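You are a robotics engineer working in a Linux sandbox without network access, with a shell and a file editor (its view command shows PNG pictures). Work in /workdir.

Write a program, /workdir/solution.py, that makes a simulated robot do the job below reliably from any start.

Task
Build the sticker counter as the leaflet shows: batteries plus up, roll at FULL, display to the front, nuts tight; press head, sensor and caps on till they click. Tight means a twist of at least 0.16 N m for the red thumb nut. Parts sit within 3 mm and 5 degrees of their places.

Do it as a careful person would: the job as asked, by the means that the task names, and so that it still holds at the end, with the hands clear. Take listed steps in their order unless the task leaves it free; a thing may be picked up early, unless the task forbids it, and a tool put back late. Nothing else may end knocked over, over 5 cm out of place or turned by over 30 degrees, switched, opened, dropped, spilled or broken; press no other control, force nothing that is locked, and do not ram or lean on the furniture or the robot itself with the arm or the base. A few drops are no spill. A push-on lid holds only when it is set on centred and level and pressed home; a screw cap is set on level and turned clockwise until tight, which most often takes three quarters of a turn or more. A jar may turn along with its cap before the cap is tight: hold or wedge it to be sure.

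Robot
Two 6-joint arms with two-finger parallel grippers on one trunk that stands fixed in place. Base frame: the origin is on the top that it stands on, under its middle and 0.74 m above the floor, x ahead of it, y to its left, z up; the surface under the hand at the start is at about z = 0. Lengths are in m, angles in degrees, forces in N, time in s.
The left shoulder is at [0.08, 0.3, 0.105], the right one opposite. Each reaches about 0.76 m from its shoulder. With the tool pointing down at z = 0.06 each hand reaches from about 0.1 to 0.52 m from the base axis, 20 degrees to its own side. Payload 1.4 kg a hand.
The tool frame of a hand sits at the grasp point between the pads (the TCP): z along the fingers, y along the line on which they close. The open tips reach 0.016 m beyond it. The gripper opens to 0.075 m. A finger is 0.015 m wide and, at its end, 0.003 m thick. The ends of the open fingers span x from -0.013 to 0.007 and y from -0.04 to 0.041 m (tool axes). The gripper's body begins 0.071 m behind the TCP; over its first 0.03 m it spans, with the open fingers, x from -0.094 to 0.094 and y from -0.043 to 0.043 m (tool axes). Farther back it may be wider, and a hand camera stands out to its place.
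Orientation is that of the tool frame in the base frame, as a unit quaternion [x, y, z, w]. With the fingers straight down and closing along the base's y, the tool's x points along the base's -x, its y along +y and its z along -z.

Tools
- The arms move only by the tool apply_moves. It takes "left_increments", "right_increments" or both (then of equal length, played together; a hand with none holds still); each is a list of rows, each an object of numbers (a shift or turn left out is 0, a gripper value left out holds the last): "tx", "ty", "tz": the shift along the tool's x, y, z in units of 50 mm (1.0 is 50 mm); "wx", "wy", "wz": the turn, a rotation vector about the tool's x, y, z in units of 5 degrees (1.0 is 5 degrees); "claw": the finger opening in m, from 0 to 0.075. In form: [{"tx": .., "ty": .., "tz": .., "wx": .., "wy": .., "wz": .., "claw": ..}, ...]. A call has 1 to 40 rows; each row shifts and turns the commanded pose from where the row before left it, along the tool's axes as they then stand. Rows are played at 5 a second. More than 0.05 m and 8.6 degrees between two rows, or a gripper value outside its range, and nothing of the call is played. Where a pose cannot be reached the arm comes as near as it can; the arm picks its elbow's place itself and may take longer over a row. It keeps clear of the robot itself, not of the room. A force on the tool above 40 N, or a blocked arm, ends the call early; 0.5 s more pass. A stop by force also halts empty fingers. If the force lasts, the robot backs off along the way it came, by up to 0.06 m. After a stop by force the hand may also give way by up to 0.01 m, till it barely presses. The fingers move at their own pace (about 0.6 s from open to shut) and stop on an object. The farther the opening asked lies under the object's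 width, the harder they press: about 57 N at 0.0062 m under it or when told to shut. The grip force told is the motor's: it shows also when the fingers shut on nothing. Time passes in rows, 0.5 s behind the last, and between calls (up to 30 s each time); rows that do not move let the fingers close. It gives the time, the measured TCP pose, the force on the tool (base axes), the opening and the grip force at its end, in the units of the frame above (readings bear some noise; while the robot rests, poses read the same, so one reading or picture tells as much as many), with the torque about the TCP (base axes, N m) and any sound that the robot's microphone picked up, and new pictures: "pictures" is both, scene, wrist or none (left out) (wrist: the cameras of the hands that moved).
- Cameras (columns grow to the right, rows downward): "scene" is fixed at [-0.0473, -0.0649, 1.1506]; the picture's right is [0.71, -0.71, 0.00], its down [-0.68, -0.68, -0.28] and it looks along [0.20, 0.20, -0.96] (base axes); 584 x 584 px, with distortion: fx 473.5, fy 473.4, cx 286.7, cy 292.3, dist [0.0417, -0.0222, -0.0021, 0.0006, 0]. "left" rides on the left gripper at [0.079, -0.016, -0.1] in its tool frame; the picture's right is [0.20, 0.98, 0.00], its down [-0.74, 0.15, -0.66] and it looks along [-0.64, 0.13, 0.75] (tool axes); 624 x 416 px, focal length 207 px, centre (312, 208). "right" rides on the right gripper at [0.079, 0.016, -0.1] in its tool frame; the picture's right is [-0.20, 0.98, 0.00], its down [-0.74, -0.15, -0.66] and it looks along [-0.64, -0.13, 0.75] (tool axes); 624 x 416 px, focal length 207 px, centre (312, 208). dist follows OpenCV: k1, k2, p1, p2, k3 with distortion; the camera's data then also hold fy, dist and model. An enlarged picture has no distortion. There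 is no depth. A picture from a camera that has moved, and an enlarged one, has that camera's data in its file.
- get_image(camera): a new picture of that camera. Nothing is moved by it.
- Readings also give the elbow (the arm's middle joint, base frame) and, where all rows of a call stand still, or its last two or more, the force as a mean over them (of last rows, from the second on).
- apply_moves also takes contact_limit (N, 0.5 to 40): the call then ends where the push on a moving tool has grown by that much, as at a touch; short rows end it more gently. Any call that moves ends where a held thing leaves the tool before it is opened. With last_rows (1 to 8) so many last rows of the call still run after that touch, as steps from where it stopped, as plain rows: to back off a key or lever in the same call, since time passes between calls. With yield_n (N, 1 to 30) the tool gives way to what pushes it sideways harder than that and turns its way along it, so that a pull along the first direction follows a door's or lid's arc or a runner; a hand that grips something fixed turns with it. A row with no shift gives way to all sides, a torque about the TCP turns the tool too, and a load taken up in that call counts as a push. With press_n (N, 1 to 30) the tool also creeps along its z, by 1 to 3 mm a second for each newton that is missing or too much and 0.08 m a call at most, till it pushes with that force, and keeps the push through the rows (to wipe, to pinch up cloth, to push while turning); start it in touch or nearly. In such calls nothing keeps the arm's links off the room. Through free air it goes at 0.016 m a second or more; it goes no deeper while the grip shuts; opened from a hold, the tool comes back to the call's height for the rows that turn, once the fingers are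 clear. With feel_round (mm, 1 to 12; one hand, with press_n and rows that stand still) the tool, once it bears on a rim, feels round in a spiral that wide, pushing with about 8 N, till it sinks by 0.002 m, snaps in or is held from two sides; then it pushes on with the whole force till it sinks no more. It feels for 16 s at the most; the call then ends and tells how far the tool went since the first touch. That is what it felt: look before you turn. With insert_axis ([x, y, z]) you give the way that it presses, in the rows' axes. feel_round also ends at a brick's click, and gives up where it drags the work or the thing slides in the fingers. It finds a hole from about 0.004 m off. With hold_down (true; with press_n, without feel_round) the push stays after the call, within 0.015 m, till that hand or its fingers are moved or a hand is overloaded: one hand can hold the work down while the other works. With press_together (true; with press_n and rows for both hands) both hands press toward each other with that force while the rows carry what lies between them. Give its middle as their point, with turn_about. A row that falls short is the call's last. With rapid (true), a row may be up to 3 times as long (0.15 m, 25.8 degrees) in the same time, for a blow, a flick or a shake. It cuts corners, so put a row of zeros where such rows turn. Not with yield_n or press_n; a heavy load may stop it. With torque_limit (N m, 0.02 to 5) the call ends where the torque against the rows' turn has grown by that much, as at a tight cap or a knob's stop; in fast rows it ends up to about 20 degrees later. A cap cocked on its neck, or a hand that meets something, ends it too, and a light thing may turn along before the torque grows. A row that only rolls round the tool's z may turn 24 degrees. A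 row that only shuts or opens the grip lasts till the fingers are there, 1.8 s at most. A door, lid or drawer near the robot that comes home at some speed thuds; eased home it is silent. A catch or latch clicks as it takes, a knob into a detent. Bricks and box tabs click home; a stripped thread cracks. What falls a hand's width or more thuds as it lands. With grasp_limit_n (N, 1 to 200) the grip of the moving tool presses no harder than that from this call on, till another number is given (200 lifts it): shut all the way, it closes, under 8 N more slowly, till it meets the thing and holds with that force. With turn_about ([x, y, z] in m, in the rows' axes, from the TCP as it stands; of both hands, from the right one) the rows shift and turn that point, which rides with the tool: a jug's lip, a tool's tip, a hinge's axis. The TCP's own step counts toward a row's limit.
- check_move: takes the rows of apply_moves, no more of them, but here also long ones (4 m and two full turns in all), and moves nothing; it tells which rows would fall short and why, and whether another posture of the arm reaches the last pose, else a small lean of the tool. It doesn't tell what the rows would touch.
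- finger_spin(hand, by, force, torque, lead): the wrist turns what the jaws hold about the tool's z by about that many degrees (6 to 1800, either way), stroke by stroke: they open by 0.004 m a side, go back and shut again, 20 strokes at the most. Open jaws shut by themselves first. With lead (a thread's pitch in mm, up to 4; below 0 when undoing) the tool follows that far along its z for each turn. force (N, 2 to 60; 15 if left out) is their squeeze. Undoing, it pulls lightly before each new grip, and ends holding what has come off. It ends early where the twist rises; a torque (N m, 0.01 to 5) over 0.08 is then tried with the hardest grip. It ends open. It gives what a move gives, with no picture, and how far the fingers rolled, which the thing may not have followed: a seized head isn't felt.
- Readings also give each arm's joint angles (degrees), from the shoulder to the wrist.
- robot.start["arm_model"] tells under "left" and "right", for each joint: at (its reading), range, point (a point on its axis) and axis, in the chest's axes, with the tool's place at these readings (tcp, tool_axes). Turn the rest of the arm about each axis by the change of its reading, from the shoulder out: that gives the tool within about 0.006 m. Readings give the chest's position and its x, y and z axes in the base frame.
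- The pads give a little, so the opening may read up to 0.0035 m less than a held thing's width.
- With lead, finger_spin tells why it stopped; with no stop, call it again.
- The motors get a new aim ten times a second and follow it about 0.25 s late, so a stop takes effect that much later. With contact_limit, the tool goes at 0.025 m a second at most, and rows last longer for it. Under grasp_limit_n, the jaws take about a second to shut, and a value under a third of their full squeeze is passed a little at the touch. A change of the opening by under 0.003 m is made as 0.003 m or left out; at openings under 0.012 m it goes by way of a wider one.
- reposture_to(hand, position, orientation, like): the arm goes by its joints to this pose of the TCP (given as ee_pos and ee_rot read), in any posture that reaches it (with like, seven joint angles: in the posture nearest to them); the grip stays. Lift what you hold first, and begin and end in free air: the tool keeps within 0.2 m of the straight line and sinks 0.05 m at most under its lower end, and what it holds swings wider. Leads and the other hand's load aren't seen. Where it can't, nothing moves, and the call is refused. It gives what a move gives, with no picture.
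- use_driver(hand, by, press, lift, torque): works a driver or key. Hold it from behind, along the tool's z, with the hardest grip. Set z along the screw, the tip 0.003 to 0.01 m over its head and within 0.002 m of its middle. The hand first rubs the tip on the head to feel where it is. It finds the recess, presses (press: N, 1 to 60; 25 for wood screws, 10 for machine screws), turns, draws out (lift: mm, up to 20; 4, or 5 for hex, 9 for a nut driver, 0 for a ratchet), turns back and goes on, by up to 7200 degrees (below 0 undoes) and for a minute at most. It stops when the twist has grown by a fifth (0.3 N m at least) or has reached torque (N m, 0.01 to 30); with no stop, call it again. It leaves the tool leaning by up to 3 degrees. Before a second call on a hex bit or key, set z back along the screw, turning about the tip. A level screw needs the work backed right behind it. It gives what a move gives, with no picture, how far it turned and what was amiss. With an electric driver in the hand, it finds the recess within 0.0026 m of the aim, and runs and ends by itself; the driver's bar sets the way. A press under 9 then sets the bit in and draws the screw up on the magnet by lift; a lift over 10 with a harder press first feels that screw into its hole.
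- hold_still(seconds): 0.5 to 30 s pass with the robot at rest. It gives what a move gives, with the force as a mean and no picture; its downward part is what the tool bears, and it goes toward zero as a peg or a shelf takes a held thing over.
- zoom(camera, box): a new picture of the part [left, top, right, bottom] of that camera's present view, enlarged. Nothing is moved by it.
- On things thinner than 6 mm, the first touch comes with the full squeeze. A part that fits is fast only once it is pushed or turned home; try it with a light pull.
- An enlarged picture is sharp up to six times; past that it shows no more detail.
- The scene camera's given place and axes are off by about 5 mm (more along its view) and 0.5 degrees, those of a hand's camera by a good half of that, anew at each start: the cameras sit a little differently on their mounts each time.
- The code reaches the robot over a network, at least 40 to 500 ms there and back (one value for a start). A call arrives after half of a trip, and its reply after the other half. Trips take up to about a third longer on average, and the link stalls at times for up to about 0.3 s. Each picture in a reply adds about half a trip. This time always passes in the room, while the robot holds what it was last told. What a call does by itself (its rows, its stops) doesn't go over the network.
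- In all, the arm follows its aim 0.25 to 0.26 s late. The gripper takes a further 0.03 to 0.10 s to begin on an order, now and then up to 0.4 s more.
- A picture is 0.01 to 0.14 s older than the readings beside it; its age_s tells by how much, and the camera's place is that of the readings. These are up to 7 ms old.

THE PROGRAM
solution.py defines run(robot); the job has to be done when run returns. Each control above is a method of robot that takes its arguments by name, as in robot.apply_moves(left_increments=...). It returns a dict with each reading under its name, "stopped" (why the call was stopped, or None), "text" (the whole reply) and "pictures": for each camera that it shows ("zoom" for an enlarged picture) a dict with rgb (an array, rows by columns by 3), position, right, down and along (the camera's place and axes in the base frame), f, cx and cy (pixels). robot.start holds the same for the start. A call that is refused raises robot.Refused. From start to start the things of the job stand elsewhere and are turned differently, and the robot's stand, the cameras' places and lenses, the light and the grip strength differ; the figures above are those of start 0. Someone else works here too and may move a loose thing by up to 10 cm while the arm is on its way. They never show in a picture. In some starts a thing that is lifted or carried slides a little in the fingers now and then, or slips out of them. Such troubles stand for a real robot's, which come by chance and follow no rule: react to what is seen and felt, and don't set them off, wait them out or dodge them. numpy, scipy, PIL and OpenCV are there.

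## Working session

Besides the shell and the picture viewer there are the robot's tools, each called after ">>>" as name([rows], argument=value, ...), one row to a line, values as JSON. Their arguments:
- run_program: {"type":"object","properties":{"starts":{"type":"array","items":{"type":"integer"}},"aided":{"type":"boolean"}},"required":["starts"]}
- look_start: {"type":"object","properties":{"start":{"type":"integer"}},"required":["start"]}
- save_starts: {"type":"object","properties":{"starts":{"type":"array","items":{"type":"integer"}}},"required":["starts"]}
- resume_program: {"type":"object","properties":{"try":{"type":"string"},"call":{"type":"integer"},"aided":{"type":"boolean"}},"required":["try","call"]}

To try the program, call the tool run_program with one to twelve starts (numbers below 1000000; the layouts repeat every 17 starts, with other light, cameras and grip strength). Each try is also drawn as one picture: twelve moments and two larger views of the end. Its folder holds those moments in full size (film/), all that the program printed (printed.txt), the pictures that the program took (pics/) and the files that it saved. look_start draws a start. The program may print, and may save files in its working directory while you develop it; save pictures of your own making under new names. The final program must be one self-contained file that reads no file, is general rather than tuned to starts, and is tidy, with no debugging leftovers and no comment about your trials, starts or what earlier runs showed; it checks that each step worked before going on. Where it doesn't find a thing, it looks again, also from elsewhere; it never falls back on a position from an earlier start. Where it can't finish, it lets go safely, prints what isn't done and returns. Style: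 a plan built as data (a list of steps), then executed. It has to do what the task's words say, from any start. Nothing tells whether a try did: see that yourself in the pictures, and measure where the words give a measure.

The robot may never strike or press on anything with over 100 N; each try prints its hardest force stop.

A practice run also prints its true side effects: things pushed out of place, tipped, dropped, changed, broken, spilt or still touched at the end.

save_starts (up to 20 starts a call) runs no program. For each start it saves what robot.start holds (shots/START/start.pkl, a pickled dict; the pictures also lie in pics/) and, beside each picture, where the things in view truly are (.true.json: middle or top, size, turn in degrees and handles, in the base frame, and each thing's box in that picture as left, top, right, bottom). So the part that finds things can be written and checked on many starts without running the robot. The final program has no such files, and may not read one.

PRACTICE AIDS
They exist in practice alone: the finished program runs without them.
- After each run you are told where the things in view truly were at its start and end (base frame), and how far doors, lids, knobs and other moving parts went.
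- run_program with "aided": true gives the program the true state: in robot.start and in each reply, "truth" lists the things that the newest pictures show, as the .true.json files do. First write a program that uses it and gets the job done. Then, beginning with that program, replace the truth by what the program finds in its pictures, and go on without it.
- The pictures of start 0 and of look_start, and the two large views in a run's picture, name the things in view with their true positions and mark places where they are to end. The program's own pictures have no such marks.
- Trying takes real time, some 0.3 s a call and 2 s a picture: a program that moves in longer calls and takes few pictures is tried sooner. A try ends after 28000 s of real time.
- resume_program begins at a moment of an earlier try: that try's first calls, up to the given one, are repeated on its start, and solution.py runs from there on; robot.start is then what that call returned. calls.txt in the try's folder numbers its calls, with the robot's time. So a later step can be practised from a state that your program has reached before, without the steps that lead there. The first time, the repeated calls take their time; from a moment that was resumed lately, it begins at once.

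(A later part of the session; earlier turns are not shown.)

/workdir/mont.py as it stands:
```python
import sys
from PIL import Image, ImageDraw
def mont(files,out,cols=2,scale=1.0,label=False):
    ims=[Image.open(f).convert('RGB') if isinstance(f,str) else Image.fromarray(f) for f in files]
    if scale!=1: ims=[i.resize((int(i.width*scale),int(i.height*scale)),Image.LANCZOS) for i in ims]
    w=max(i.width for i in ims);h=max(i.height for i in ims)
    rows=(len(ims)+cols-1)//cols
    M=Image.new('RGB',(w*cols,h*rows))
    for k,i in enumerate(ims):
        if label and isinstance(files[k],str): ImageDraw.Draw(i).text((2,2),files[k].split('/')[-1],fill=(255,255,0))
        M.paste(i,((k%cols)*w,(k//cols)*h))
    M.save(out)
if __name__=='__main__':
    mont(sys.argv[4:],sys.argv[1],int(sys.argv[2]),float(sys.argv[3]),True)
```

View /workdir/v/a.png

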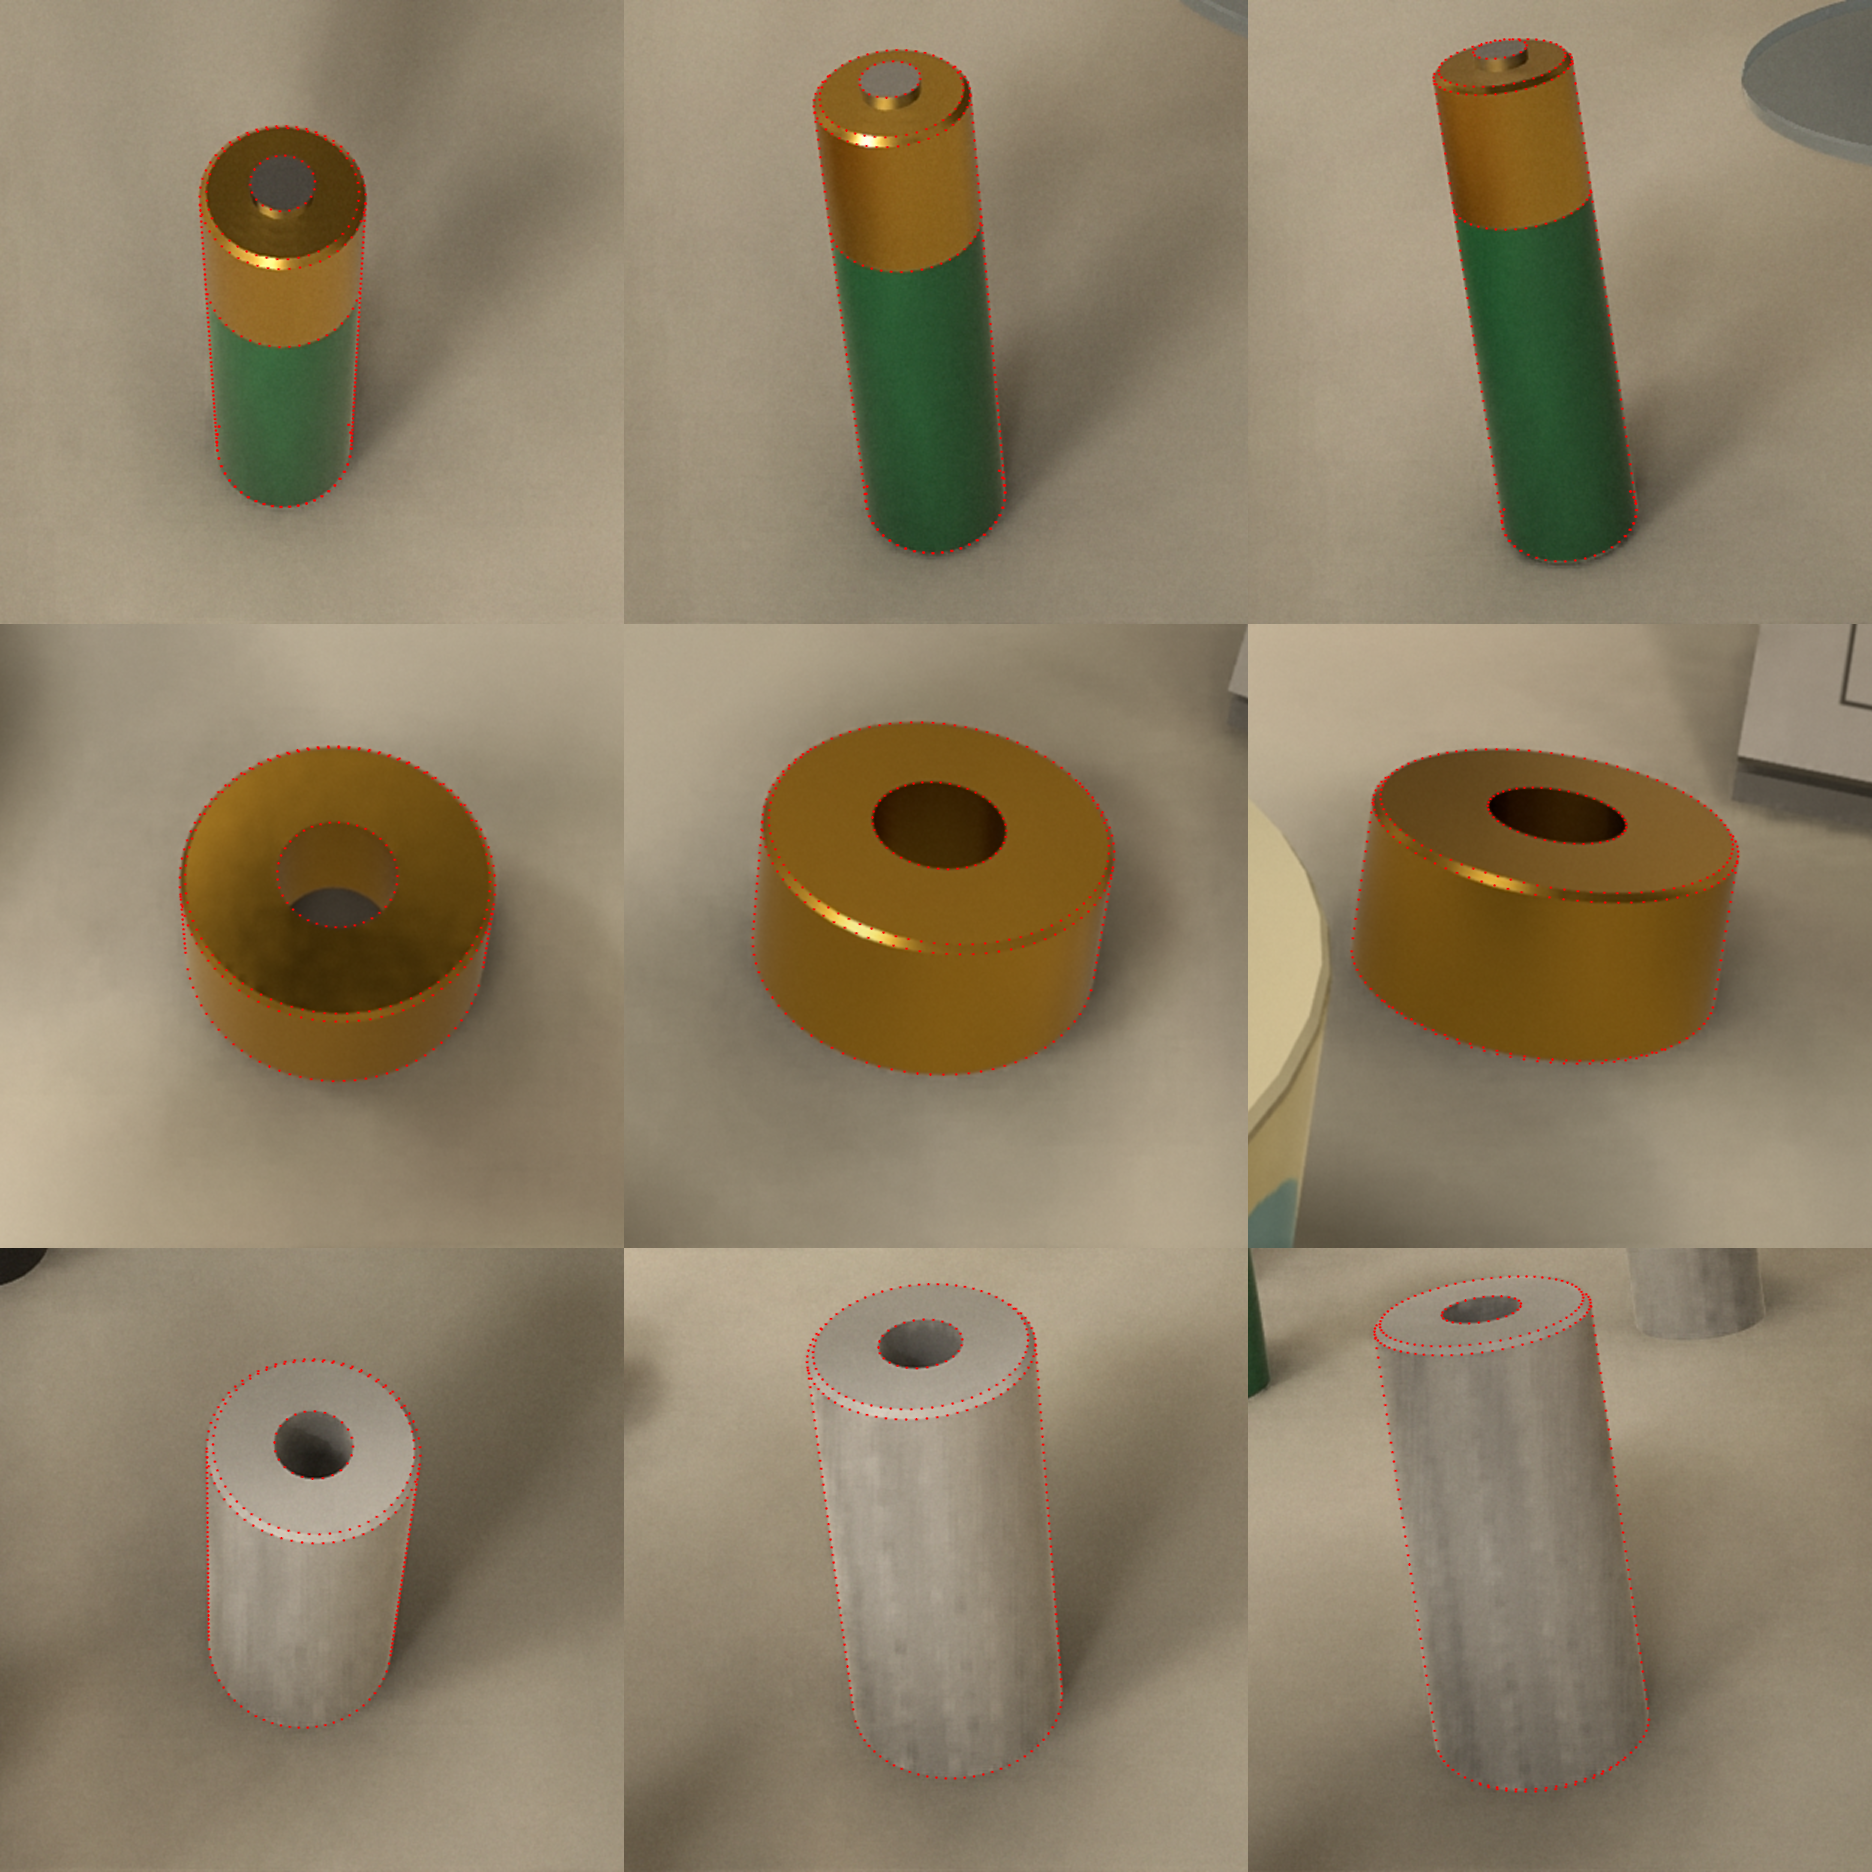

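```bash
cd /workdir; ls; wc -l src/*; cat mk.sh; cat lib.py
```

```text
c1.py
c3.py
close_raw.pkl
d1.py
dev.py
ds.py
exp_head.py
geo2.py
geo5.py
kin.py
lib.py
m1.py
mk.sh
mont.py
old
pics
rec.py
runs
shots
solution.py
src
start0
t.py
v
w1.py
x1.py
x2.py
  135 src/a_geom.py
  160 src/b_shapes.py
   61 src/c_models.py
  127 src/d_fit.py
  145 src/e_calib.py
  211 src/f_detect.py
  123 src/g_arm.py
  105 src/h_world.py
  155 src/i_plan.py
  183 src/j_eyes.py
  151 src/k_job.py
 1556 total
#!/bin/bash
# mk.sh [LAST [STATE]]: development build
cd /workdir; cat src/[a-y]_*.py rec.py > solution.py
echo "dev.LAST = ${1:-20}" >> solution.py
[ -n "$2" ] && echo "dev.STATE = '/workdir/$2'" >> solution.py
python3 -c "import ast;ast.parse(open('solution.py').read())"
# loads the parts in src/ into one namespace for offline work
import glob as _g
from dev import *
class dev:
    show=staticmethod(lambda *a:0)
def note(*a): print(*[('%.3g' % x) if isinstance(x, float) else x for x in a])
for _f in sorted(_g.glob('/workdir/src/[a-y]_*.py')): exec(compile(open(_f).read(),_f,'exec'))
from mont import mont
def draw(view,model,T,sc=1,col=(255,0,0),im=None,px=4,others=()):
    im=cv2.resize(view.rgb.astype(np.uint8),None,fx=sc,fy=sc,interpolation=cv2.INTER_CUBIC) if im is None else im
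    for u in outline(model,T,view,px,others).uv: cv2.circle(im,tuple(np.round(((u+.5)*sc-.5)*16).astype(int)),10,col,-1,cv2.LINE_AA,4)
    return im
import gzip
def state(path):
    class U(pickle.Unpickler):
        def persistent_load(s,name): return None if name=='robot' else globals()[name]
    job=U(gzip.open(path,'rb')).load();return job
def views_of(d,job,first=0):
    """call number -> view, as the program had it"""
    st,log=load(d,False);A={a.side:a for a in job.arms};V={}
    for a in job.arms: a.take(st)
    for i,(n,kw,r) in enumerate(log):
        if isinstance(r,str): continue
        if 'left_ee_pos' in r:
            for a in job.arms: a.take(r)
        if n in('zoom','get_image') and kw['camera'] in A and i+1>=first:
            a=A[kw['camera']];p=list(r['pictures'].values())[0];v=View(dict(p,rgb=rd(p['file'])));v.arm=a;v.T=a.kinematics.camera(v);v.screens=[(hand_screen(a.width),inv(a.kinematics.mount))];v.tool=v.T@inv(a.kinematics.mount);v.width=a.width
            V[i+1]=v
    return V,log
def up(im): return np.ascontiguousarray(im[::-1,::-1])
U6=np.repeat([DEG,MM],3)
```

```bash
cd /workdir; cat src/a_geom.py src/b_shapes.py src/c_models.py
```

```text
"""Builds the sticker counter of the leaflet with a two-armed robot."""
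import itertools
from collections import namedtuple

import cv2
import numpy as np
from scipy.ndimage import map_coordinates
from scipy.spatial import ConvexHull
from scipy.spatial.transform import Rotation

MM = 0.001
DEG = np.pi / 180
UP = np.array([0.0, 0.0, 1.0])
SIDE = {"left": 1, "right": -1}


# ---------------------------------------------------------------- poses

def rot(vector):
    return cv2.Rodrigues(np.asarray(vector, float))[0]


def pose(R=None, p=(0, 0, 0)):
    T = np.eye(4)
    T[:3, 3] = p
    if R is not None:
        T[:3, :3] = R
    return T


def upright(x, y, z=0.0, yaw=0.0):
    return pose(rot(UP * yaw), (x, y, z))


def inv(T):
    return pose(T[:3, :3].T, -T[:3, :3].T @ T[:3, 3])


def put(T, points):
    return np.asarray(points, float) @ T[:3, :3].T + T[:3, 3]


def shifted(T, by):
    return pose(T[:3, :3], T[:3, 3] + by)


def twist(x):
    """The pose for a rotation vector x[:3] and a shift x[3:]."""
    return pose(rot(x[:3]), x[3:])


def untwist(T):
    return np.r_[Rotation.from_matrix(T[:3, :3]).as_rotvec(), T[:3, 3]]


def heading(T):
    return np.arctan2(T[1, 0], T[0, 0])


def wrap(angle, period=2 * np.pi):
    return (angle + period / 2) % period - period / 2


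def norm(v):
    return np.linalg.norm(v, axis=-1)


def unit(v):
    return v / np.maximum(norm(v), 1e-12)[..., None]


def grid(*axes):
    return np.stack(np.meshgrid(*axes, indexing="ij"), -1).reshape(-1, len(axes))


def tool_rot(yaw, lean):
    """Fingers down and closing level; they lean forward along the heading yaw."""
    return rot(UP * yaw) @ rot([0, np.pi - lean, 0])


# ---------------------------------------------------------------- kinematics

JOINT_LOW = np.array([-148, -88, 2, -88, -88, -118]) * DEG
JOINT_HIGH = np.array([148, 118, 175, 88, 88, 118]) * DEG
JOINT_AXES = np.eye(3)[[2, 1, 1, 1, 2, 0]]
LINKS = np.array([[0.02, 0, 0], [0, 0, 0.264], [0.245, 0, 0.06], [0.074, 0, 0], [0, 0, 0]])
FLANGE = pose(rot([0, np.pi / 2, 0])) @ pose(None, (0.044, 0, 0.1663))


def shoulder(side):
    return np.array([0.06, 0.3 * SIDE[side], 0.105])


def reach_to(X):
    """How far out points lie from the nearer shoulder."""
    return np.hypot(X[..., 0] - 0.06, abs(X[..., 1]) - 0.3)


def joint_frames(side, q):
    """The frames of the six joints and, last, of the tool."""
    frames, T = [], np.eye(4)
    for link, axis, angle in zip([shoulder(side), *LINKS], JOINT_AXES, q - [0, 0, np.pi / 2, 0, 0, 0]):
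        T = T @ pose(rot(axis * angle), link)
        frames.append(T)
    return frames + [T @ FLANGE]


def forward(side, q):
    return joint_frames(side, q)[-1]


def inverse(side, T):
    """Joint angles (elbow up) for tool poses T[..., 4, 4]; NaN where out of reach."""
    x, y, z, p = (T[..., :3, k] for k in range(4))
    w = p - 0.1663 * z - 0.044 * x - shoulder(side)
    q1 = np.arctan2(w[..., 1], w[..., 0])
    out = np.stack([np.cos(q1), np.sin(q1), 0 * q1], -1)
    across = np.cross(UP, out)
    q5 = np.arcsin(np.clip((z * across).sum(-1), -1, 1))
    pitch = np.arctan2(-z[..., 2], (z * out).sum(-1))
    q6 = np.arctan2((x * across).sum(-1), (y * across).sum(-1))
    r = np.hypot(w[..., 0], w[..., 1]) - 0.02 - 0.074 * np.cos(pitch)
    h = w[..., 2] + 0.074 * np.sin(pitch)
    d, upper, fore = np.hypot(r, h), 0.264, np.hypot(0.245, 0.06)
    with np.errstate(invalid="ignore"):
        q2 = np.arctan2(r, h) - np.arccos((upper**2 + d**2 - fore**2) / (2 * upper * d))
        q3 = np.pi - np.arccos((upper**2 + fore**2 - d**2) / (2 * upper * fore)) + np.arctan2(0.06, 0.245)
    return np.stack([q1, q2, q3, pitch + np.pi / 2 - q2 - q3, q5, q6], -1)


def joint_margin(q):
    """How far (rad) the joints are from their ends and the elbow from being straight."""
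    gap = np.minimum(q - JOINT_LOW, JOINT_HIGH - q).min(-1)
    return np.nan_to_num(np.minimum(gap, (q[..., 2] - 35 * DEG) / 2), nan=-1.0)


# ---------------------------------------------------------------- shapes (given in mm)
# A model is a list of pieces.  A piece tells its edges and its skin as seen from an
# eye, the planes that bound it (for hiding) and its distance from points.

def spaced(a, b, step):
    n = max(2, int(norm(b - a) / step))
    return a + (b - a) * ((np.arange(n) + 0.5) / n)[:, None]


def circle(n):
    angle = np.arange(n) * 2 * np.pi / n
    return np.c_[np.cos(angle), np.sin(angle), 0 * angle]


def along_line(a, b, normal, step):
    X = spaced(a, b, step)
    return X, np.tile(unit(b - a), (len(X), 1)), np.tile(normal, (len(X), 1))


class Piece:
    planes = None
    dark = False

    def edges(self, eye, step):
        return ()

    def skin(self, eye, step):
        return ()


class Ring(Piece):
    """The rim of a hole in a top face."""

    def __init__(self, r, z, x=0, y=0):
        self.centre, self.r = np.array([x, y, z]) * MM, r * MM

    def edges(self, eye, step):
        N = circle(int(np.clip(2 * np.pi * self.r / step, 10, 90)))
        yield self.centre + self.r * N, np.cross(UP, N), N


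class Lathe(Piece):
    """A convex turned body.  Its profile runs up as (r, z) or, to name the stretch that ends there, (r, z, stuff)."""

    def __init__(self, *profile, x=0, y=0):
        self.axis, self.profile = np.array([x, y, 0]) * MM, np.array([point[:2] for point in profile]) * MM
        self.stuffs = [point[2] if len(point) > 2 else None for point in profile[1:]]
        self.normals = unit(np.diff(self.profile, axis=0))[:, ::-1] * [1, -1]
        low, (self.r, high) = self.profile[:, 1].min(), self.profile.max(0)
        self.centre, self.half = self.axis + UP * (low + high) / 2, (high - low) / 2
        N = np.r_[circle(12), [UP, -UP]]
        self.planes = np.c_[N, N @ self.centre + np.r_[[0.9 * self.r] * 12, [self.half - 0.2 * MM] * 2]]

    def around(self, point, normals, eye, step):
        """Points round the body at a point of its profile, their radial directions and how squarely the eye sees them."""
        N = circle(int(np.clip(2 * np.pi * point[0] / step, 10, 90)))
        X = self.axis + point[0] * N + point[1] * UP
        return X, N, np.max([(unit(eye - X) * (out * N + up * UP)).sum(1) for out, up in normals], 0)

    def edges(self, eye, step):
        for k in range(1, len(self.normals)):
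            X, N, facing = self.around(self.profile[k], self.normals[k - 1:k + 1], eye, step)
            yield X[facing > 0.03], np.cross(UP, N)[facing > 0.03], N[facing > 0.03]
        sight = eye - self.axis
        for (r, low), (r_high, high) in zip(self.profile, self.profile[1:]):
            if r == r_high and high - low > 2.5 * MM and norm(sight[:2]) > r:
                for k in (-1, 1):
                    n = rot(UP * k * np.arccos(r / norm(sight[:2]))) @ unit(sight * [1, 1, 0])
                    yield along_line(self.axis + r * n + low * UP, self.axis + r * n + high * UP, n, step)

    def skin(self, eye, step):
        for a, b, normal, stuff in zip(self.profile, self.profile[1:], self.normals, self.stuffs):
            if stuff is not None:
                X, _, facing = map(np.concatenate, zip(*[self.around(p, [normal], eye, step) for p in spaced(a, b, step)]))
                yield stuff, X[facing > max(0.1, 0.6 * facing.max())]

    def distance(self, X):
        d = X - self.centre
        return gap_to_box(np.stack([norm(d[..., :2]) - self.r, abs(d[..., 2]) - self.half], -1))


def post(r, z0, z1, bevel=0, x=0, y=0):
    shoulder_ring = [(r, z1 - bevel)] if bevel else []
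    return Lathe((r, z0), *shoulder_ring, (r - bevel, z1), (0, z1), x=x, y=y)


def tube(r, height, bevel, bore, wall, end, hole):
    return Lathe((0, 0), (bore, 0, hole), (r - bevel, 0, end), (r, bevel), (r, height - bevel, wall),
                 (r - bevel, height), (bore, height, end), (0, height, hole))


class Block(Piece):
    """A box whose edges are rounded with the radius soft."""

    def __init__(self, sx, sy, z0, z1, x=0, y=0, soft=0, stuff=None, dark=False):
        self.centre, self.half = np.array([x, y, (z0 + z1) / 2]) * MM, np.array([sx, sy, z1 - z0]) * MM / 2
        self.soft, self.stuff, self.dark = soft * MM, stuff, dark
        N = np.r_[np.eye(3), -np.eye(3)]
        self.planes = np.c_[N, N @ self.centre + np.tile(self.half, 2) - 0.2 * MM - 0.45 * self.soft]

    def edges(self, eye, step):
        E, half = np.eye(3), self.half - self.soft
        for k, a, b in itertools.product(range(3), (-1, 1), (-1, 1)):
            u, v = a * E[(k + 1) % 3], b * E[(k + 2) % 3]
            middle = self.centre + half * (u + v)
            sight = (eye - middle) * (1 - E[k])
            faces = int(sight @ u > self.soft) + int(sight @ v > self.soft)
            if faces == 0 or (faces == 2 and self.soft > 1.2 * MM):
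                continue
            n = unit(np.cross(E[k], sight))
            n *= np.sign(n @ (u + v))
            middle = middle + self.soft * (0.7 * (u + v) if faces == 2 else n)
            yield along_line(middle - half[k] * E[k], middle + half[k] * E[k], n, step)

    def skin(self, eye, step):
        ticks = [spaced(np.array([-h]), np.array([h]), step)[:, 0] for h in self.half]
        facing = np.sign(eye - self.centre) * self.half
        for k in np.flatnonzero(abs(eye - self.centre) > self.half):
            yield self.stuff, self.centre + grid(*ticks[:k], [facing[k]], *ticks[k + 1:])

    def distance(self, X):
        return gap_to_box(abs(X - self.centre) - self.half)


class Wire(Piece):
    """An outline given by its corners, with the direction in which the outside lies."""

    def __init__(self, corners, outward, dark=False):
        self.corners, self.outward, self.dark = np.array(corners) * MM, np.array(outward, float), dark
        self.centre = self.corners.mean(0)

    def edges(self, eye, step):
        for a, b in zip(self.corners, self.corners[1:]):
            yield along_line(a, b, self.outward, step)


class Hull(Piece):
    """A convex body that only hides things."""

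    def __init__(self, corners):
        self.centre = np.mean(corners, 0) * MM
        planes = np.unique(np.round(ConvexHull(np.array(corners) * MM).equations, 6), axis=0)
        self.planes = planes * [1, 1, 1, -1]


def gap_to_box(excess):
    return norm(np.maximum(excess, 0)) + np.minimum(excess.max(-1), 0)


def hidden(model, eye, X):
    """Which of the points X the model hides from the eye."""
    out = np.zeros(len(X), bool)
    for piece in model:
        if piece.planes is not None:
            rate = (X - eye) @ piece.planes[:, :3].T
            t = (piece.planes[:, 3] - piece.planes[:, :3] @ eye) / np.where(abs(rate) < 1e-12, 1e-12, rate)
            out |= np.where(rate < 0, t, 0).max(1).clip(0) < np.where(rate >= 0, t, 1).min(1).clip(None, 1)
    return out


# ---------------------------------------------------------------- the kit and the robot

SPINDLES = [(-85, 22), (85, 22)]
PINS = [(-62, -54), (58, -54), (116, -50)]
CELLS = [(-12, 42), (12, 42)]
HOLDER, SOCKET = (0, 42), (0, -54)

BASE = [Block(279.4, 149.1, 2.1, 20, soft=3.7, dark=True), Block(45.8, 21.9, 20, 45.6, *HOLDER), Block(28.6, 32.7, 20, 29.5, *SOCKET)]
BASE += [Ring(7.5, 45.6, *at) for at in CELLS]
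BASE += [piece for at in SPINDLES for piece in (post(5, 20, 85.3, 0, *at), post(4, 85.3, 100, 1, *at))]
BASE += [piece for at in PINS for piece in (post(7, 20, 34, 0, *at), post(3, 34, 78, 1, *at))]


def finger_outline(width):
    half = width / 2 / MM
    return [Wire([(x, k * (half + y), z) for x, y, z in corners], np.multiply(outward, (1, k, 1)), dark=True)
            for k in (-1, 1) for corners, outward in (
                ([(6.15, 2.8, 16.07), (6.34, 7.7, -11.8), (6.5, 21.25, -44.45)], (0, 1, 0)),
                ([(6.33, 0, 15.45), (-4.68, 0, 15.57), (-17.37, 0.05, 1.7), (-36.6, 1.35, -19.5)], (0, -1, 0)))]


def hand_screen(width):
    """What of the hand hides the view of its own camera."""
    half = width / 2 / MM
    tip = [(7, -0.6, 16.8), (7, 3.5, 16.8), (-5.5, -0.6, 16.8), (-5.5, 3.5, 16.8)]
    waist = [(7, -0.6, -12), (7, 8.5, -12), (-31, -0.6, -12), (-31, 8.5, -12)]
    root = [(8, -0.6, -72), (8, 34, -72), (-86, -0.6, -72), (-86, 34, -72)]
    return [Hull([(x, k * (half + y), z) for x, y, z in corners])
            for k in (-1, 1) for corners in (tip + waist, waist + root)] + [Block(110, 120, -200, -62, x=-42)]


def hand_points(width):
    """Points all over the hand, its camera and the wrist."""
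    depths = [16, 11, 5, -2, -10, -19, -29, -40, -51, -62]
    backs = np.interp(depths, [-71, -19.5, 2, 16], [-84, -37, -17.4, -4.7])
    thicks = np.interp(depths, [-71, -44, -12, 16], [33, 21, 7.7, 2.8])
    fingers = [grid(np.linspace(back, 6.5, 3 + int(-back / 8)), k * (width / 2 / MM + np.array([0, thick])), [z])
               for z, back, thick in zip(depths, backs, thicks) for k in (-1, 1)]
    return MM * np.concatenate(fingers + [
        grid(np.linspace(-94, 20, 10), np.linspace(-55, 55, 9), [-71]),
        grid([-94, -37, 20], [-55, 0, 55], [-110, -150]), grid([-125, -10], [-40, 40], [-190, -240]),
        grid([40, 60, 78, 96], [-36, -12, 12, 36], [-84, -115])])


IDLE_HAND = [Block(90, 100, -71, 18, x=-35), Block(225, 115, -260, -71, x=-13)]
STAND = [post(55, 0, 600)] + [piece for y in (-300, 300) for piece in (Block(75, 205, 0, 8, 60, y), post(55, 0, 170, 0, 60, y))]

Kind = namedtuple("Kind", "count model height radius")
KINDS = {}

BOXES = ("head", "sensor")

# How a part is held: its width (mm; a box has two), the height of the fingertips over its foot (mm), the squeeze (N).
Grasp = namedtuple("Grasp", "widths tip force")
GRASPS = {
    "battery": Grasp((14,), 31, 30), "sensor": Grasp((26, 22), 32, 60), "head": Grasp((31, 55), 38, 60),
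    "bush": Grasp((28,), 3, 30), "platter": Grasp((24.5,), 16, 40), "roll": Grasp((58,), 14, 25),
    "core": Grasp((32,), 16, 12), "flange": Grasp((24,), 5.5, 40), "nut": Grasp((27,), 3, 30),
    "roller": Grasp((18,), 18, 25), "cap": Grasp((15,), 2.5, 40),
}
```

```bash
cd /workdir; cat src/d_fit.py src/e_calib.py
```

```text
# ---------------------------------------------------------------- fitting models to pictures

class View:
    """A picture with its camera pose T and the things (model, pose) that screen it."""

    def __init__(self, picture):
        self.rgb = picture["rgb"].astype(np.float32)
        u, _, vt = np.linalg.svd(np.array([picture["right"], picture["down"], picture["along"]]).T)
        self.T = self.told = pose(u @ vt, picture["position"])
        self.f, self.middle = picture["f"], np.array([picture["cx"], picture["cy"]]) - 0.5
        self.size = np.array(self.rgb.shape[1::-1])
        self.screens = []
        self.memo = {}

    def pixels(self, X):
        """Pixels of points in the camera's frame."""
        return self.middle + self.f * X[..., :2] / np.maximum(X[..., 2:], 1e-3)

    def project(self, X):
        return self.pixels(put(inv(self.T), X))

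    def inside(self, uv, border=0):
        return ((uv >= border) & (uv <= self.size - 1 - border)).all(-1)

    def on_level(self, uv, z):
        """Where the rays through pixels meet the level z (far off, if they rise)."""
        rays = np.concatenate([(uv - self.middle) / self.f, np.ones_like(uv[..., :1])], -1) @ self.T[:3, :3].T
        return self.T[:3, 3] + rays * ((z - self.T[2, 3]) / np.minimum(rays[..., 2:], -1e-3))

    def sample(self, uv, image=None):
        uv = uv.astype(np.float32)
        return cv2.remap(self.rgb if image is None else image, uv[..., 0], uv[..., 1],
                         cv2.INTER_LINEAR, borderMode=cv2.BORDER_REPLICATE)

    def shows(self, X, others=()):
        """Which points are in the picture and not screened."""
        Xc = put(inv(self.T), X)
        ok = (Xc[:, 2] > 0.02) & self.inside(self.pixels(Xc), 4)
        for model, T in [(m, self.T @ C) for m, C in self.screens] + list(others):
            M = inv(T)
            ok[ok] = ~hidden(model, put(M, self.T[:3, 3]), put(M, X[ok]))
        return ok


Outline = namedtuple("Outline", "X uv normal piece")
Fit = namedtuple("Fit", "T info support count")


def outline(model, T, view, spacing=6, others=()):
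    """The visible edge points of a model: in its frame, in the picture, and their outward normals."""
    C = inv(view.T) @ T
    eye = inv(C)[:3, 3]
    rows = [(*edge, np.full(len(edge[0]), k)) for k, piece in enumerate(model)
            for edge in piece.edges(eye, spacing * max(norm(piece.centre - eye), 0.05) / view.f)]
    X, D, N, K = (np.concatenate(column) for column in zip(*rows))
    ok = view.shows(put(T, X), others) & ~hidden(model, eye, X)
    X, D, N, K = X[ok], D[ok], N[ok], K[ok]
    uv = view.pixels(put(C, X))
    normal = unit(view.pixels(put(C, X + 1e-4 * D)) - uv)[:, ::-1] * [-1, 1]
    normal *= np.sign(((view.pixels(put(C, X + 1e-4 * N)) - uv) * normal).sum(1) + 1e-12)[:, None]
    return Outline(X, uv, normal, K)


def edge_candidates(view, model, line, reach):
    """Offsets (px) of the colour steps across each edge point, and their weights."""
    steps = np.arange(-reach - 3, reach + 4.0)
    across = line.uv[:, None] + steps[None, :, None] * line.normal[:, None]
    sideways = (line.normal[:, ::-1] * [-1, 1])[:, None]
    P = sum(view.sample(across + k * sideways) for k in (-1.5, 0, 1.5)) / 3
    slope = norm((P[:, 3:-1] - P[:, 1:-3]) * 0.5 + (P[:, 4:] - P[:, :-4]) * 0.25)
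    a, b, c = slope[:, :-2], slope[:, 1:-1], slope[:, 2:]
    offset = steps[3:-3] + np.clip(0.5 * (a - c) / np.minimum(a - 2 * b + c, -1e-6), -0.5, 0.5)
    weight = np.clip((b / (P[:, 3:-3].mean(2) + 30) - 0.05) / 0.25, 0, 1) * (b >= a) * (b > c)
    inner, outer = P[:, :-6].mean(2), P[:, 6:].mean(2)
    dark = np.array([model[k].dark for k in line.piece])
    weight[dark] *= 3 * ((outer > 1.3 * inner) & (inner < 130))[dark]
    return offset, weight


def fit_edges(model, T, views, prior, reaches=(12, 6, 3, 2), others=(), spacing=6):
    """Refines the pose T of a model; prior is the information on its twist about T."""
    T0, fit = T, Fit(T, 0 * prior, 0.0, 0)
    for reach in reaches:
        seen = []
        for view in views:
            line = outline(model, T, view, spacing, others)
            if len(line.X) > 3:
                width = int(reach * max(1, (view.f / 210) ** 0.7)) + 1
                seen.append((view, line, width, *edge_candidates(view, model, line, width)))
        for k in range(5 if seen else 0):
            info, pull, found = np.zeros((6, 6)), -prior @ untwist(inv(T0) @ T), []
            for view, line, width, offset, weight in seen:
                C = inv(view.T) @ T
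                Xc = put(C, line.X)
                sigma = max(0.5 * width * 0.75**k, 0.6)
                miss = offset - ((view.pixels(Xc) - line.uv) * line.normal).sum(1)[:, None]
                share = weight * np.exp(-0.5 * (miss / sigma) ** 2)
                total = share.sum(1)
                rate = np.c_[line.normal, -(line.normal * Xc[:, :2]).sum(1) / Xc[:, 2]] @ C[:3, :3] * view.f / Xc[:, 2:]
                J = np.c_[np.cross(line.X, rate), rate]
                found.append(total / (total + 0.15))
                W = found[-1] / (2.5 * sigma) ** 2
                info += J.T @ (J * W[:, None])
                pull += J.T @ (W * (share * miss).sum(1) / (total + 1e-9))
            T = T @ twist(np.linalg.solve(info + prior, pull))
            found = np.concatenate(found)
            fit = Fit(T, info, found.mean(), len(found))
    return fit


def best_outline(model, tries, view, blur=3):
    """Of the poses tries, the one at which the outline of a dark model fits best."""
    line = outline(model, tries[len(tries) // 2], view)
    if len(line.X) < 4:
        return tries[len(tries) // 2]
    light = cv2.GaussianBlur(np.log(view.rgb.mean(2) + 20), (0, 0), blur)
    slope = np.dstack([cv2.Sobel(light, cv2.CV_32F, 1, 0), cv2.Sobel(light, cv2.CV_32F, 0, 1)]) * blur / 8
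    C = inv(view.T) @ np.array(tries)
    uv = view.pixels(np.einsum("hij,nj->hni", C[:, :3, :3], line.X) + C[:, None, :3, 3])
    return tries[int(np.clip((view.sample(uv, slope) * line.normal).sum(2), -0.25, 0.25).mean(1).argmax())]


def spread(turn, shift):
    """Information matrix of a twist from its standard deviations (degrees, mm)."""
    return np.diag(np.r_[np.broadcast_to(turn, 3) * DEG, np.broadcast_to(shift, 3) * MM] ** -2.0)


# ---------------------------------------------------------------- where the hands truly are

def adjoint(T):
    R = T[:3, :3]
    return np.block([[R, np.zeros((3, 3))], [np.cross(T[:3, 3], R.T).T, R]])


class Kinematics:
    """Turns the poses that an arm reads into true ones.

    x holds six joint offsets, the sag of three joints, a shift beyond the one that makes the
    tool's place right at the home pose, and a small turn of the tool.
    """

    SIGMA = np.r_[0.7, 0.7, 1.5, 3, 2, 3, 2, 4, 5, 1.5, 1.5, 1.5, 0.25, 0.25, 0.25] * np.repeat([DEG, MM, DEG], [9, 3, 3])

    def __init__(self, side, mount):
        self.side, self.told_mount, self.mount = side, mount, mount
        self.home = inverse(side, pose(tool_rot(0, 0), (0.4, 0.3 * SIDE[side], 0.135)))
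        self.set(np.zeros(len(self.SIGMA)))

    def set(self, x):
        self.x, self.turn = x, pose(rot(x[12:]))
        drift = forward(self.side, self.home + self.offsets(self.home)) - forward(self.side, self.home)
        self.shift = x[9:12] - drift[:3, 3]

    @staticmethod
    def levers(q):
        """How far (m) the hand's weight hangs out from the three pitching joints."""
        upper, fore, hand = (q[..., 1:k].sum(-1) for k in (2, 3, 4))
        wrist = 0.13 * np.sin(hand)
        elbow = wrist + 0.245 * np.sin(fore) - 0.06 * np.cos(fore)
        return np.stack([elbow + 0.264 * np.sin(upper), elbow, wrist], -1)

    def offsets(self, q):
        return self.x[:6] + (self.x[6:9] * (self.levers(q) - self.levers(self.home))) @ np.eye(6)[1:4]

    def pose_at(self, q):
        return shifted(forward(self.side, q + self.offsets(q)), self.shift) @ self.turn

    def true(self, read):
        return self.pose_at(inverse(self.side, read))

    def joints_for(self, true):
        q = inverse(self.side, pose(None, -self.shift) @ true @ inv(self.turn))
        return q - self.offsets(q - self.x[:6])

    def camera(self, view):
        return self.true(view.told @ inv(self.told_mount)) @ self.mount

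    def camera_rates(self, view):
        """The camera's twist in the room for each entry of x."""
        def joint_twists(q):
            frames = [shifted(F, self.shift) for F in joint_frames(self.side, q + self.offsets(q))]
            return np.array([adjoint(F)[:, :3] @ axis for F, axis in zip(frames, JOINT_AXES)]).T, frames[-1]

        q = inverse(self.side, view.told @ inv(self.told_mount))
        (joints, tool), (at_home, home) = joint_twists(q), joint_twists(self.home)
        drift = np.eye(6)[:, 3:] @ (adjoint(pose(None, -home[:3, 3])) @ at_home)[3:]
        sag = joints[:, 1:4] * (self.levers(q) - self.levers(self.home))
        return np.c_[joints - drift, sag, np.eye(6)[:, 3:], adjoint(tool)[:, :3]]


Sighting = namedtuple("Sighting", "kinematics view thing seen weight")


def sighting(kinematics, view, thing, fit, shape_error):
    """A fit kept for calibration: the thing's pose in the camera and the weight of its twist."""
    seen = inv(view.T) @ fit.T
    A = adjoint(inv(seen) @ inv(kinematics.mount))
    noise = np.linalg.inv(fit.info + spread(30, 100)) + A @ np.linalg.inv(spread(0.2, 0.6)) @ A.T
    return Sighting(kinematics, view, thing, seen, np.linalg.inv(noise + np.linalg.inv(shape_error)))


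def adjust(sightings, rounds=6):
    """Fits the arms' errors and the places of the things (upright on the table) to all sightings."""
    arms = list(dict.fromkeys(s.kinematics for s in sightings))
    things = list(dict.fromkeys(s.thing for s in sightings))
    n, flat = len(Kinematics.SIGMA), [2, 3, 4]
    prior = np.r_[np.tile(Kinematics.SIGMA, len(arms)), np.tile([1, 0.1, 0.1], len(things))] ** -2.0
    for k in range(rounds):
        info = np.diag(prior)
        pull = -prior * np.r_[np.ravel([a.x for a in arms]), np.zeros(3 * len(things))]
        cameras = {s.view: s.kinematics for s in sightings}
        cameras = {view: (arm.camera(view), arm.camera_rates(view)) for view, arm in cameras.items()}
        misses = []
        for s in sightings:
            camera, rates = cameras[s.view]
            miss = untwist(inv(s.thing.T) @ camera @ s.seen)
            J = np.c_[adjoint(inv(s.thing.T)) @ rates, -np.eye(6)[:, flat]]
            at = np.r_[n * arms.index(s.kinematics) + np.arange(n), n * len(arms) + 3 * things.index(s.thing) + np.arange(3)]
            misses.append(miss @ s.weight @ miss)
            W = s.weight / (1 + misses[-1] / max(12, 3000 / 4**k))
            info[np.ix_(at, at)] += J.T @ W @ J
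            pull[at] -= J.T @ W @ miss
        step = np.linalg.solve(info, pull)
        for arm, x in zip(arms, step[:n * len(arms)].reshape(-1, n)):
            arm.set(arm.x + x)
        for thing, (turn, x, y) in zip(things, step[n * len(arms):].reshape(-1, 3)):
            thing.T = thing.T @ upright(x, y, 0, turn)
    return np.array(misses)


def fit_mount(kinematics, view, width):
    """Finds where the camera sits on its hand from a picture of the open fingers."""
    model, camera = finger_outline(width), view.T
    view.T = kinematics.told_mount
    T = best_outline(model, [pose(None, p) for p in grid(*[np.arange(-9, 10) * MM] * 3)], view)
    A = adjoint(inv(kinematics.told_mount))
    fit = fit_edges(model, T, [view], A.T @ spread(0.2, 8) @ A, (4, 2, 1))
    view.T = camera
    kinematics.mount = inv(fit.T) @ kinematics.told_mount
    return fit.support


def guess_base(views):
    """The rough pose of the dark plate (up to a half turn) from uncalibrated views."""
    cell, corner = 5 * MM, np.array([0.0, -0.6])
    xs, ys = (corner[k] + cell * np.arange(n) for k, n in enumerate((130, 240)))
    X = grid(xs, ys, [0.015])
    dark, count = np.zeros(len(X)), np.full(len(X), 0.5)
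    for view in views:
        ok = view.shows(X) & (norm(X - view.T[:3, 3]) < 2 * view.T[2, 3])
        if ok.sum() > 500:
            light = view.sample(view.project(X).reshape(len(xs), len(ys), 2)).mean(2).ravel()
            dark += ok * np.clip(4 * (0.62 - light / np.percentile(light[ok], 80)), -1, 1)
            count += ok
    dark, best = (dark / count).reshape(len(xs), len(ys)), (-np.inf, None)
    ticks = cell * np.arange(-38, 39)
    for yaw in np.arange(0, 180, 3) * DEG:
        gap = BASE[0].distance(grid(ticks, ticks, [0.0]) @ rot(UP * yaw) * [1, 1, 0] + BASE[0].centre)
        kernel = (gap < 0) / (gap < 0).sum() - ((gap > 0) & (gap < 0.025)) / ((gap > 0) & (gap < 0.025)).sum()
        score = cv2.filter2D(dark, -1, kernel.reshape(len(ticks), -1), borderType=cv2.BORDER_CONSTANT)
        i, j = np.unravel_index(score.argmax(), score.shape)
        best = max(best, (score[i, j], upright(xs[i], ys[j], 0, yaw)), key=lambda b: b[0])
    return best[1]


def search_base(view, T):
    """Fits the base in a view whose camera may point several degrees off."""
    turns = grid(np.arange(-8, 9), np.arange(-8, 9), np.arange(-8, 9, 2)) * DEG
    T = best_outline(BASE[:1], [view.T @ pose(rot(w)) @ inv(view.T) @ T for w in turns], view)
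    return fit_edges(BASE, T, [view], spread(4, 20))
```

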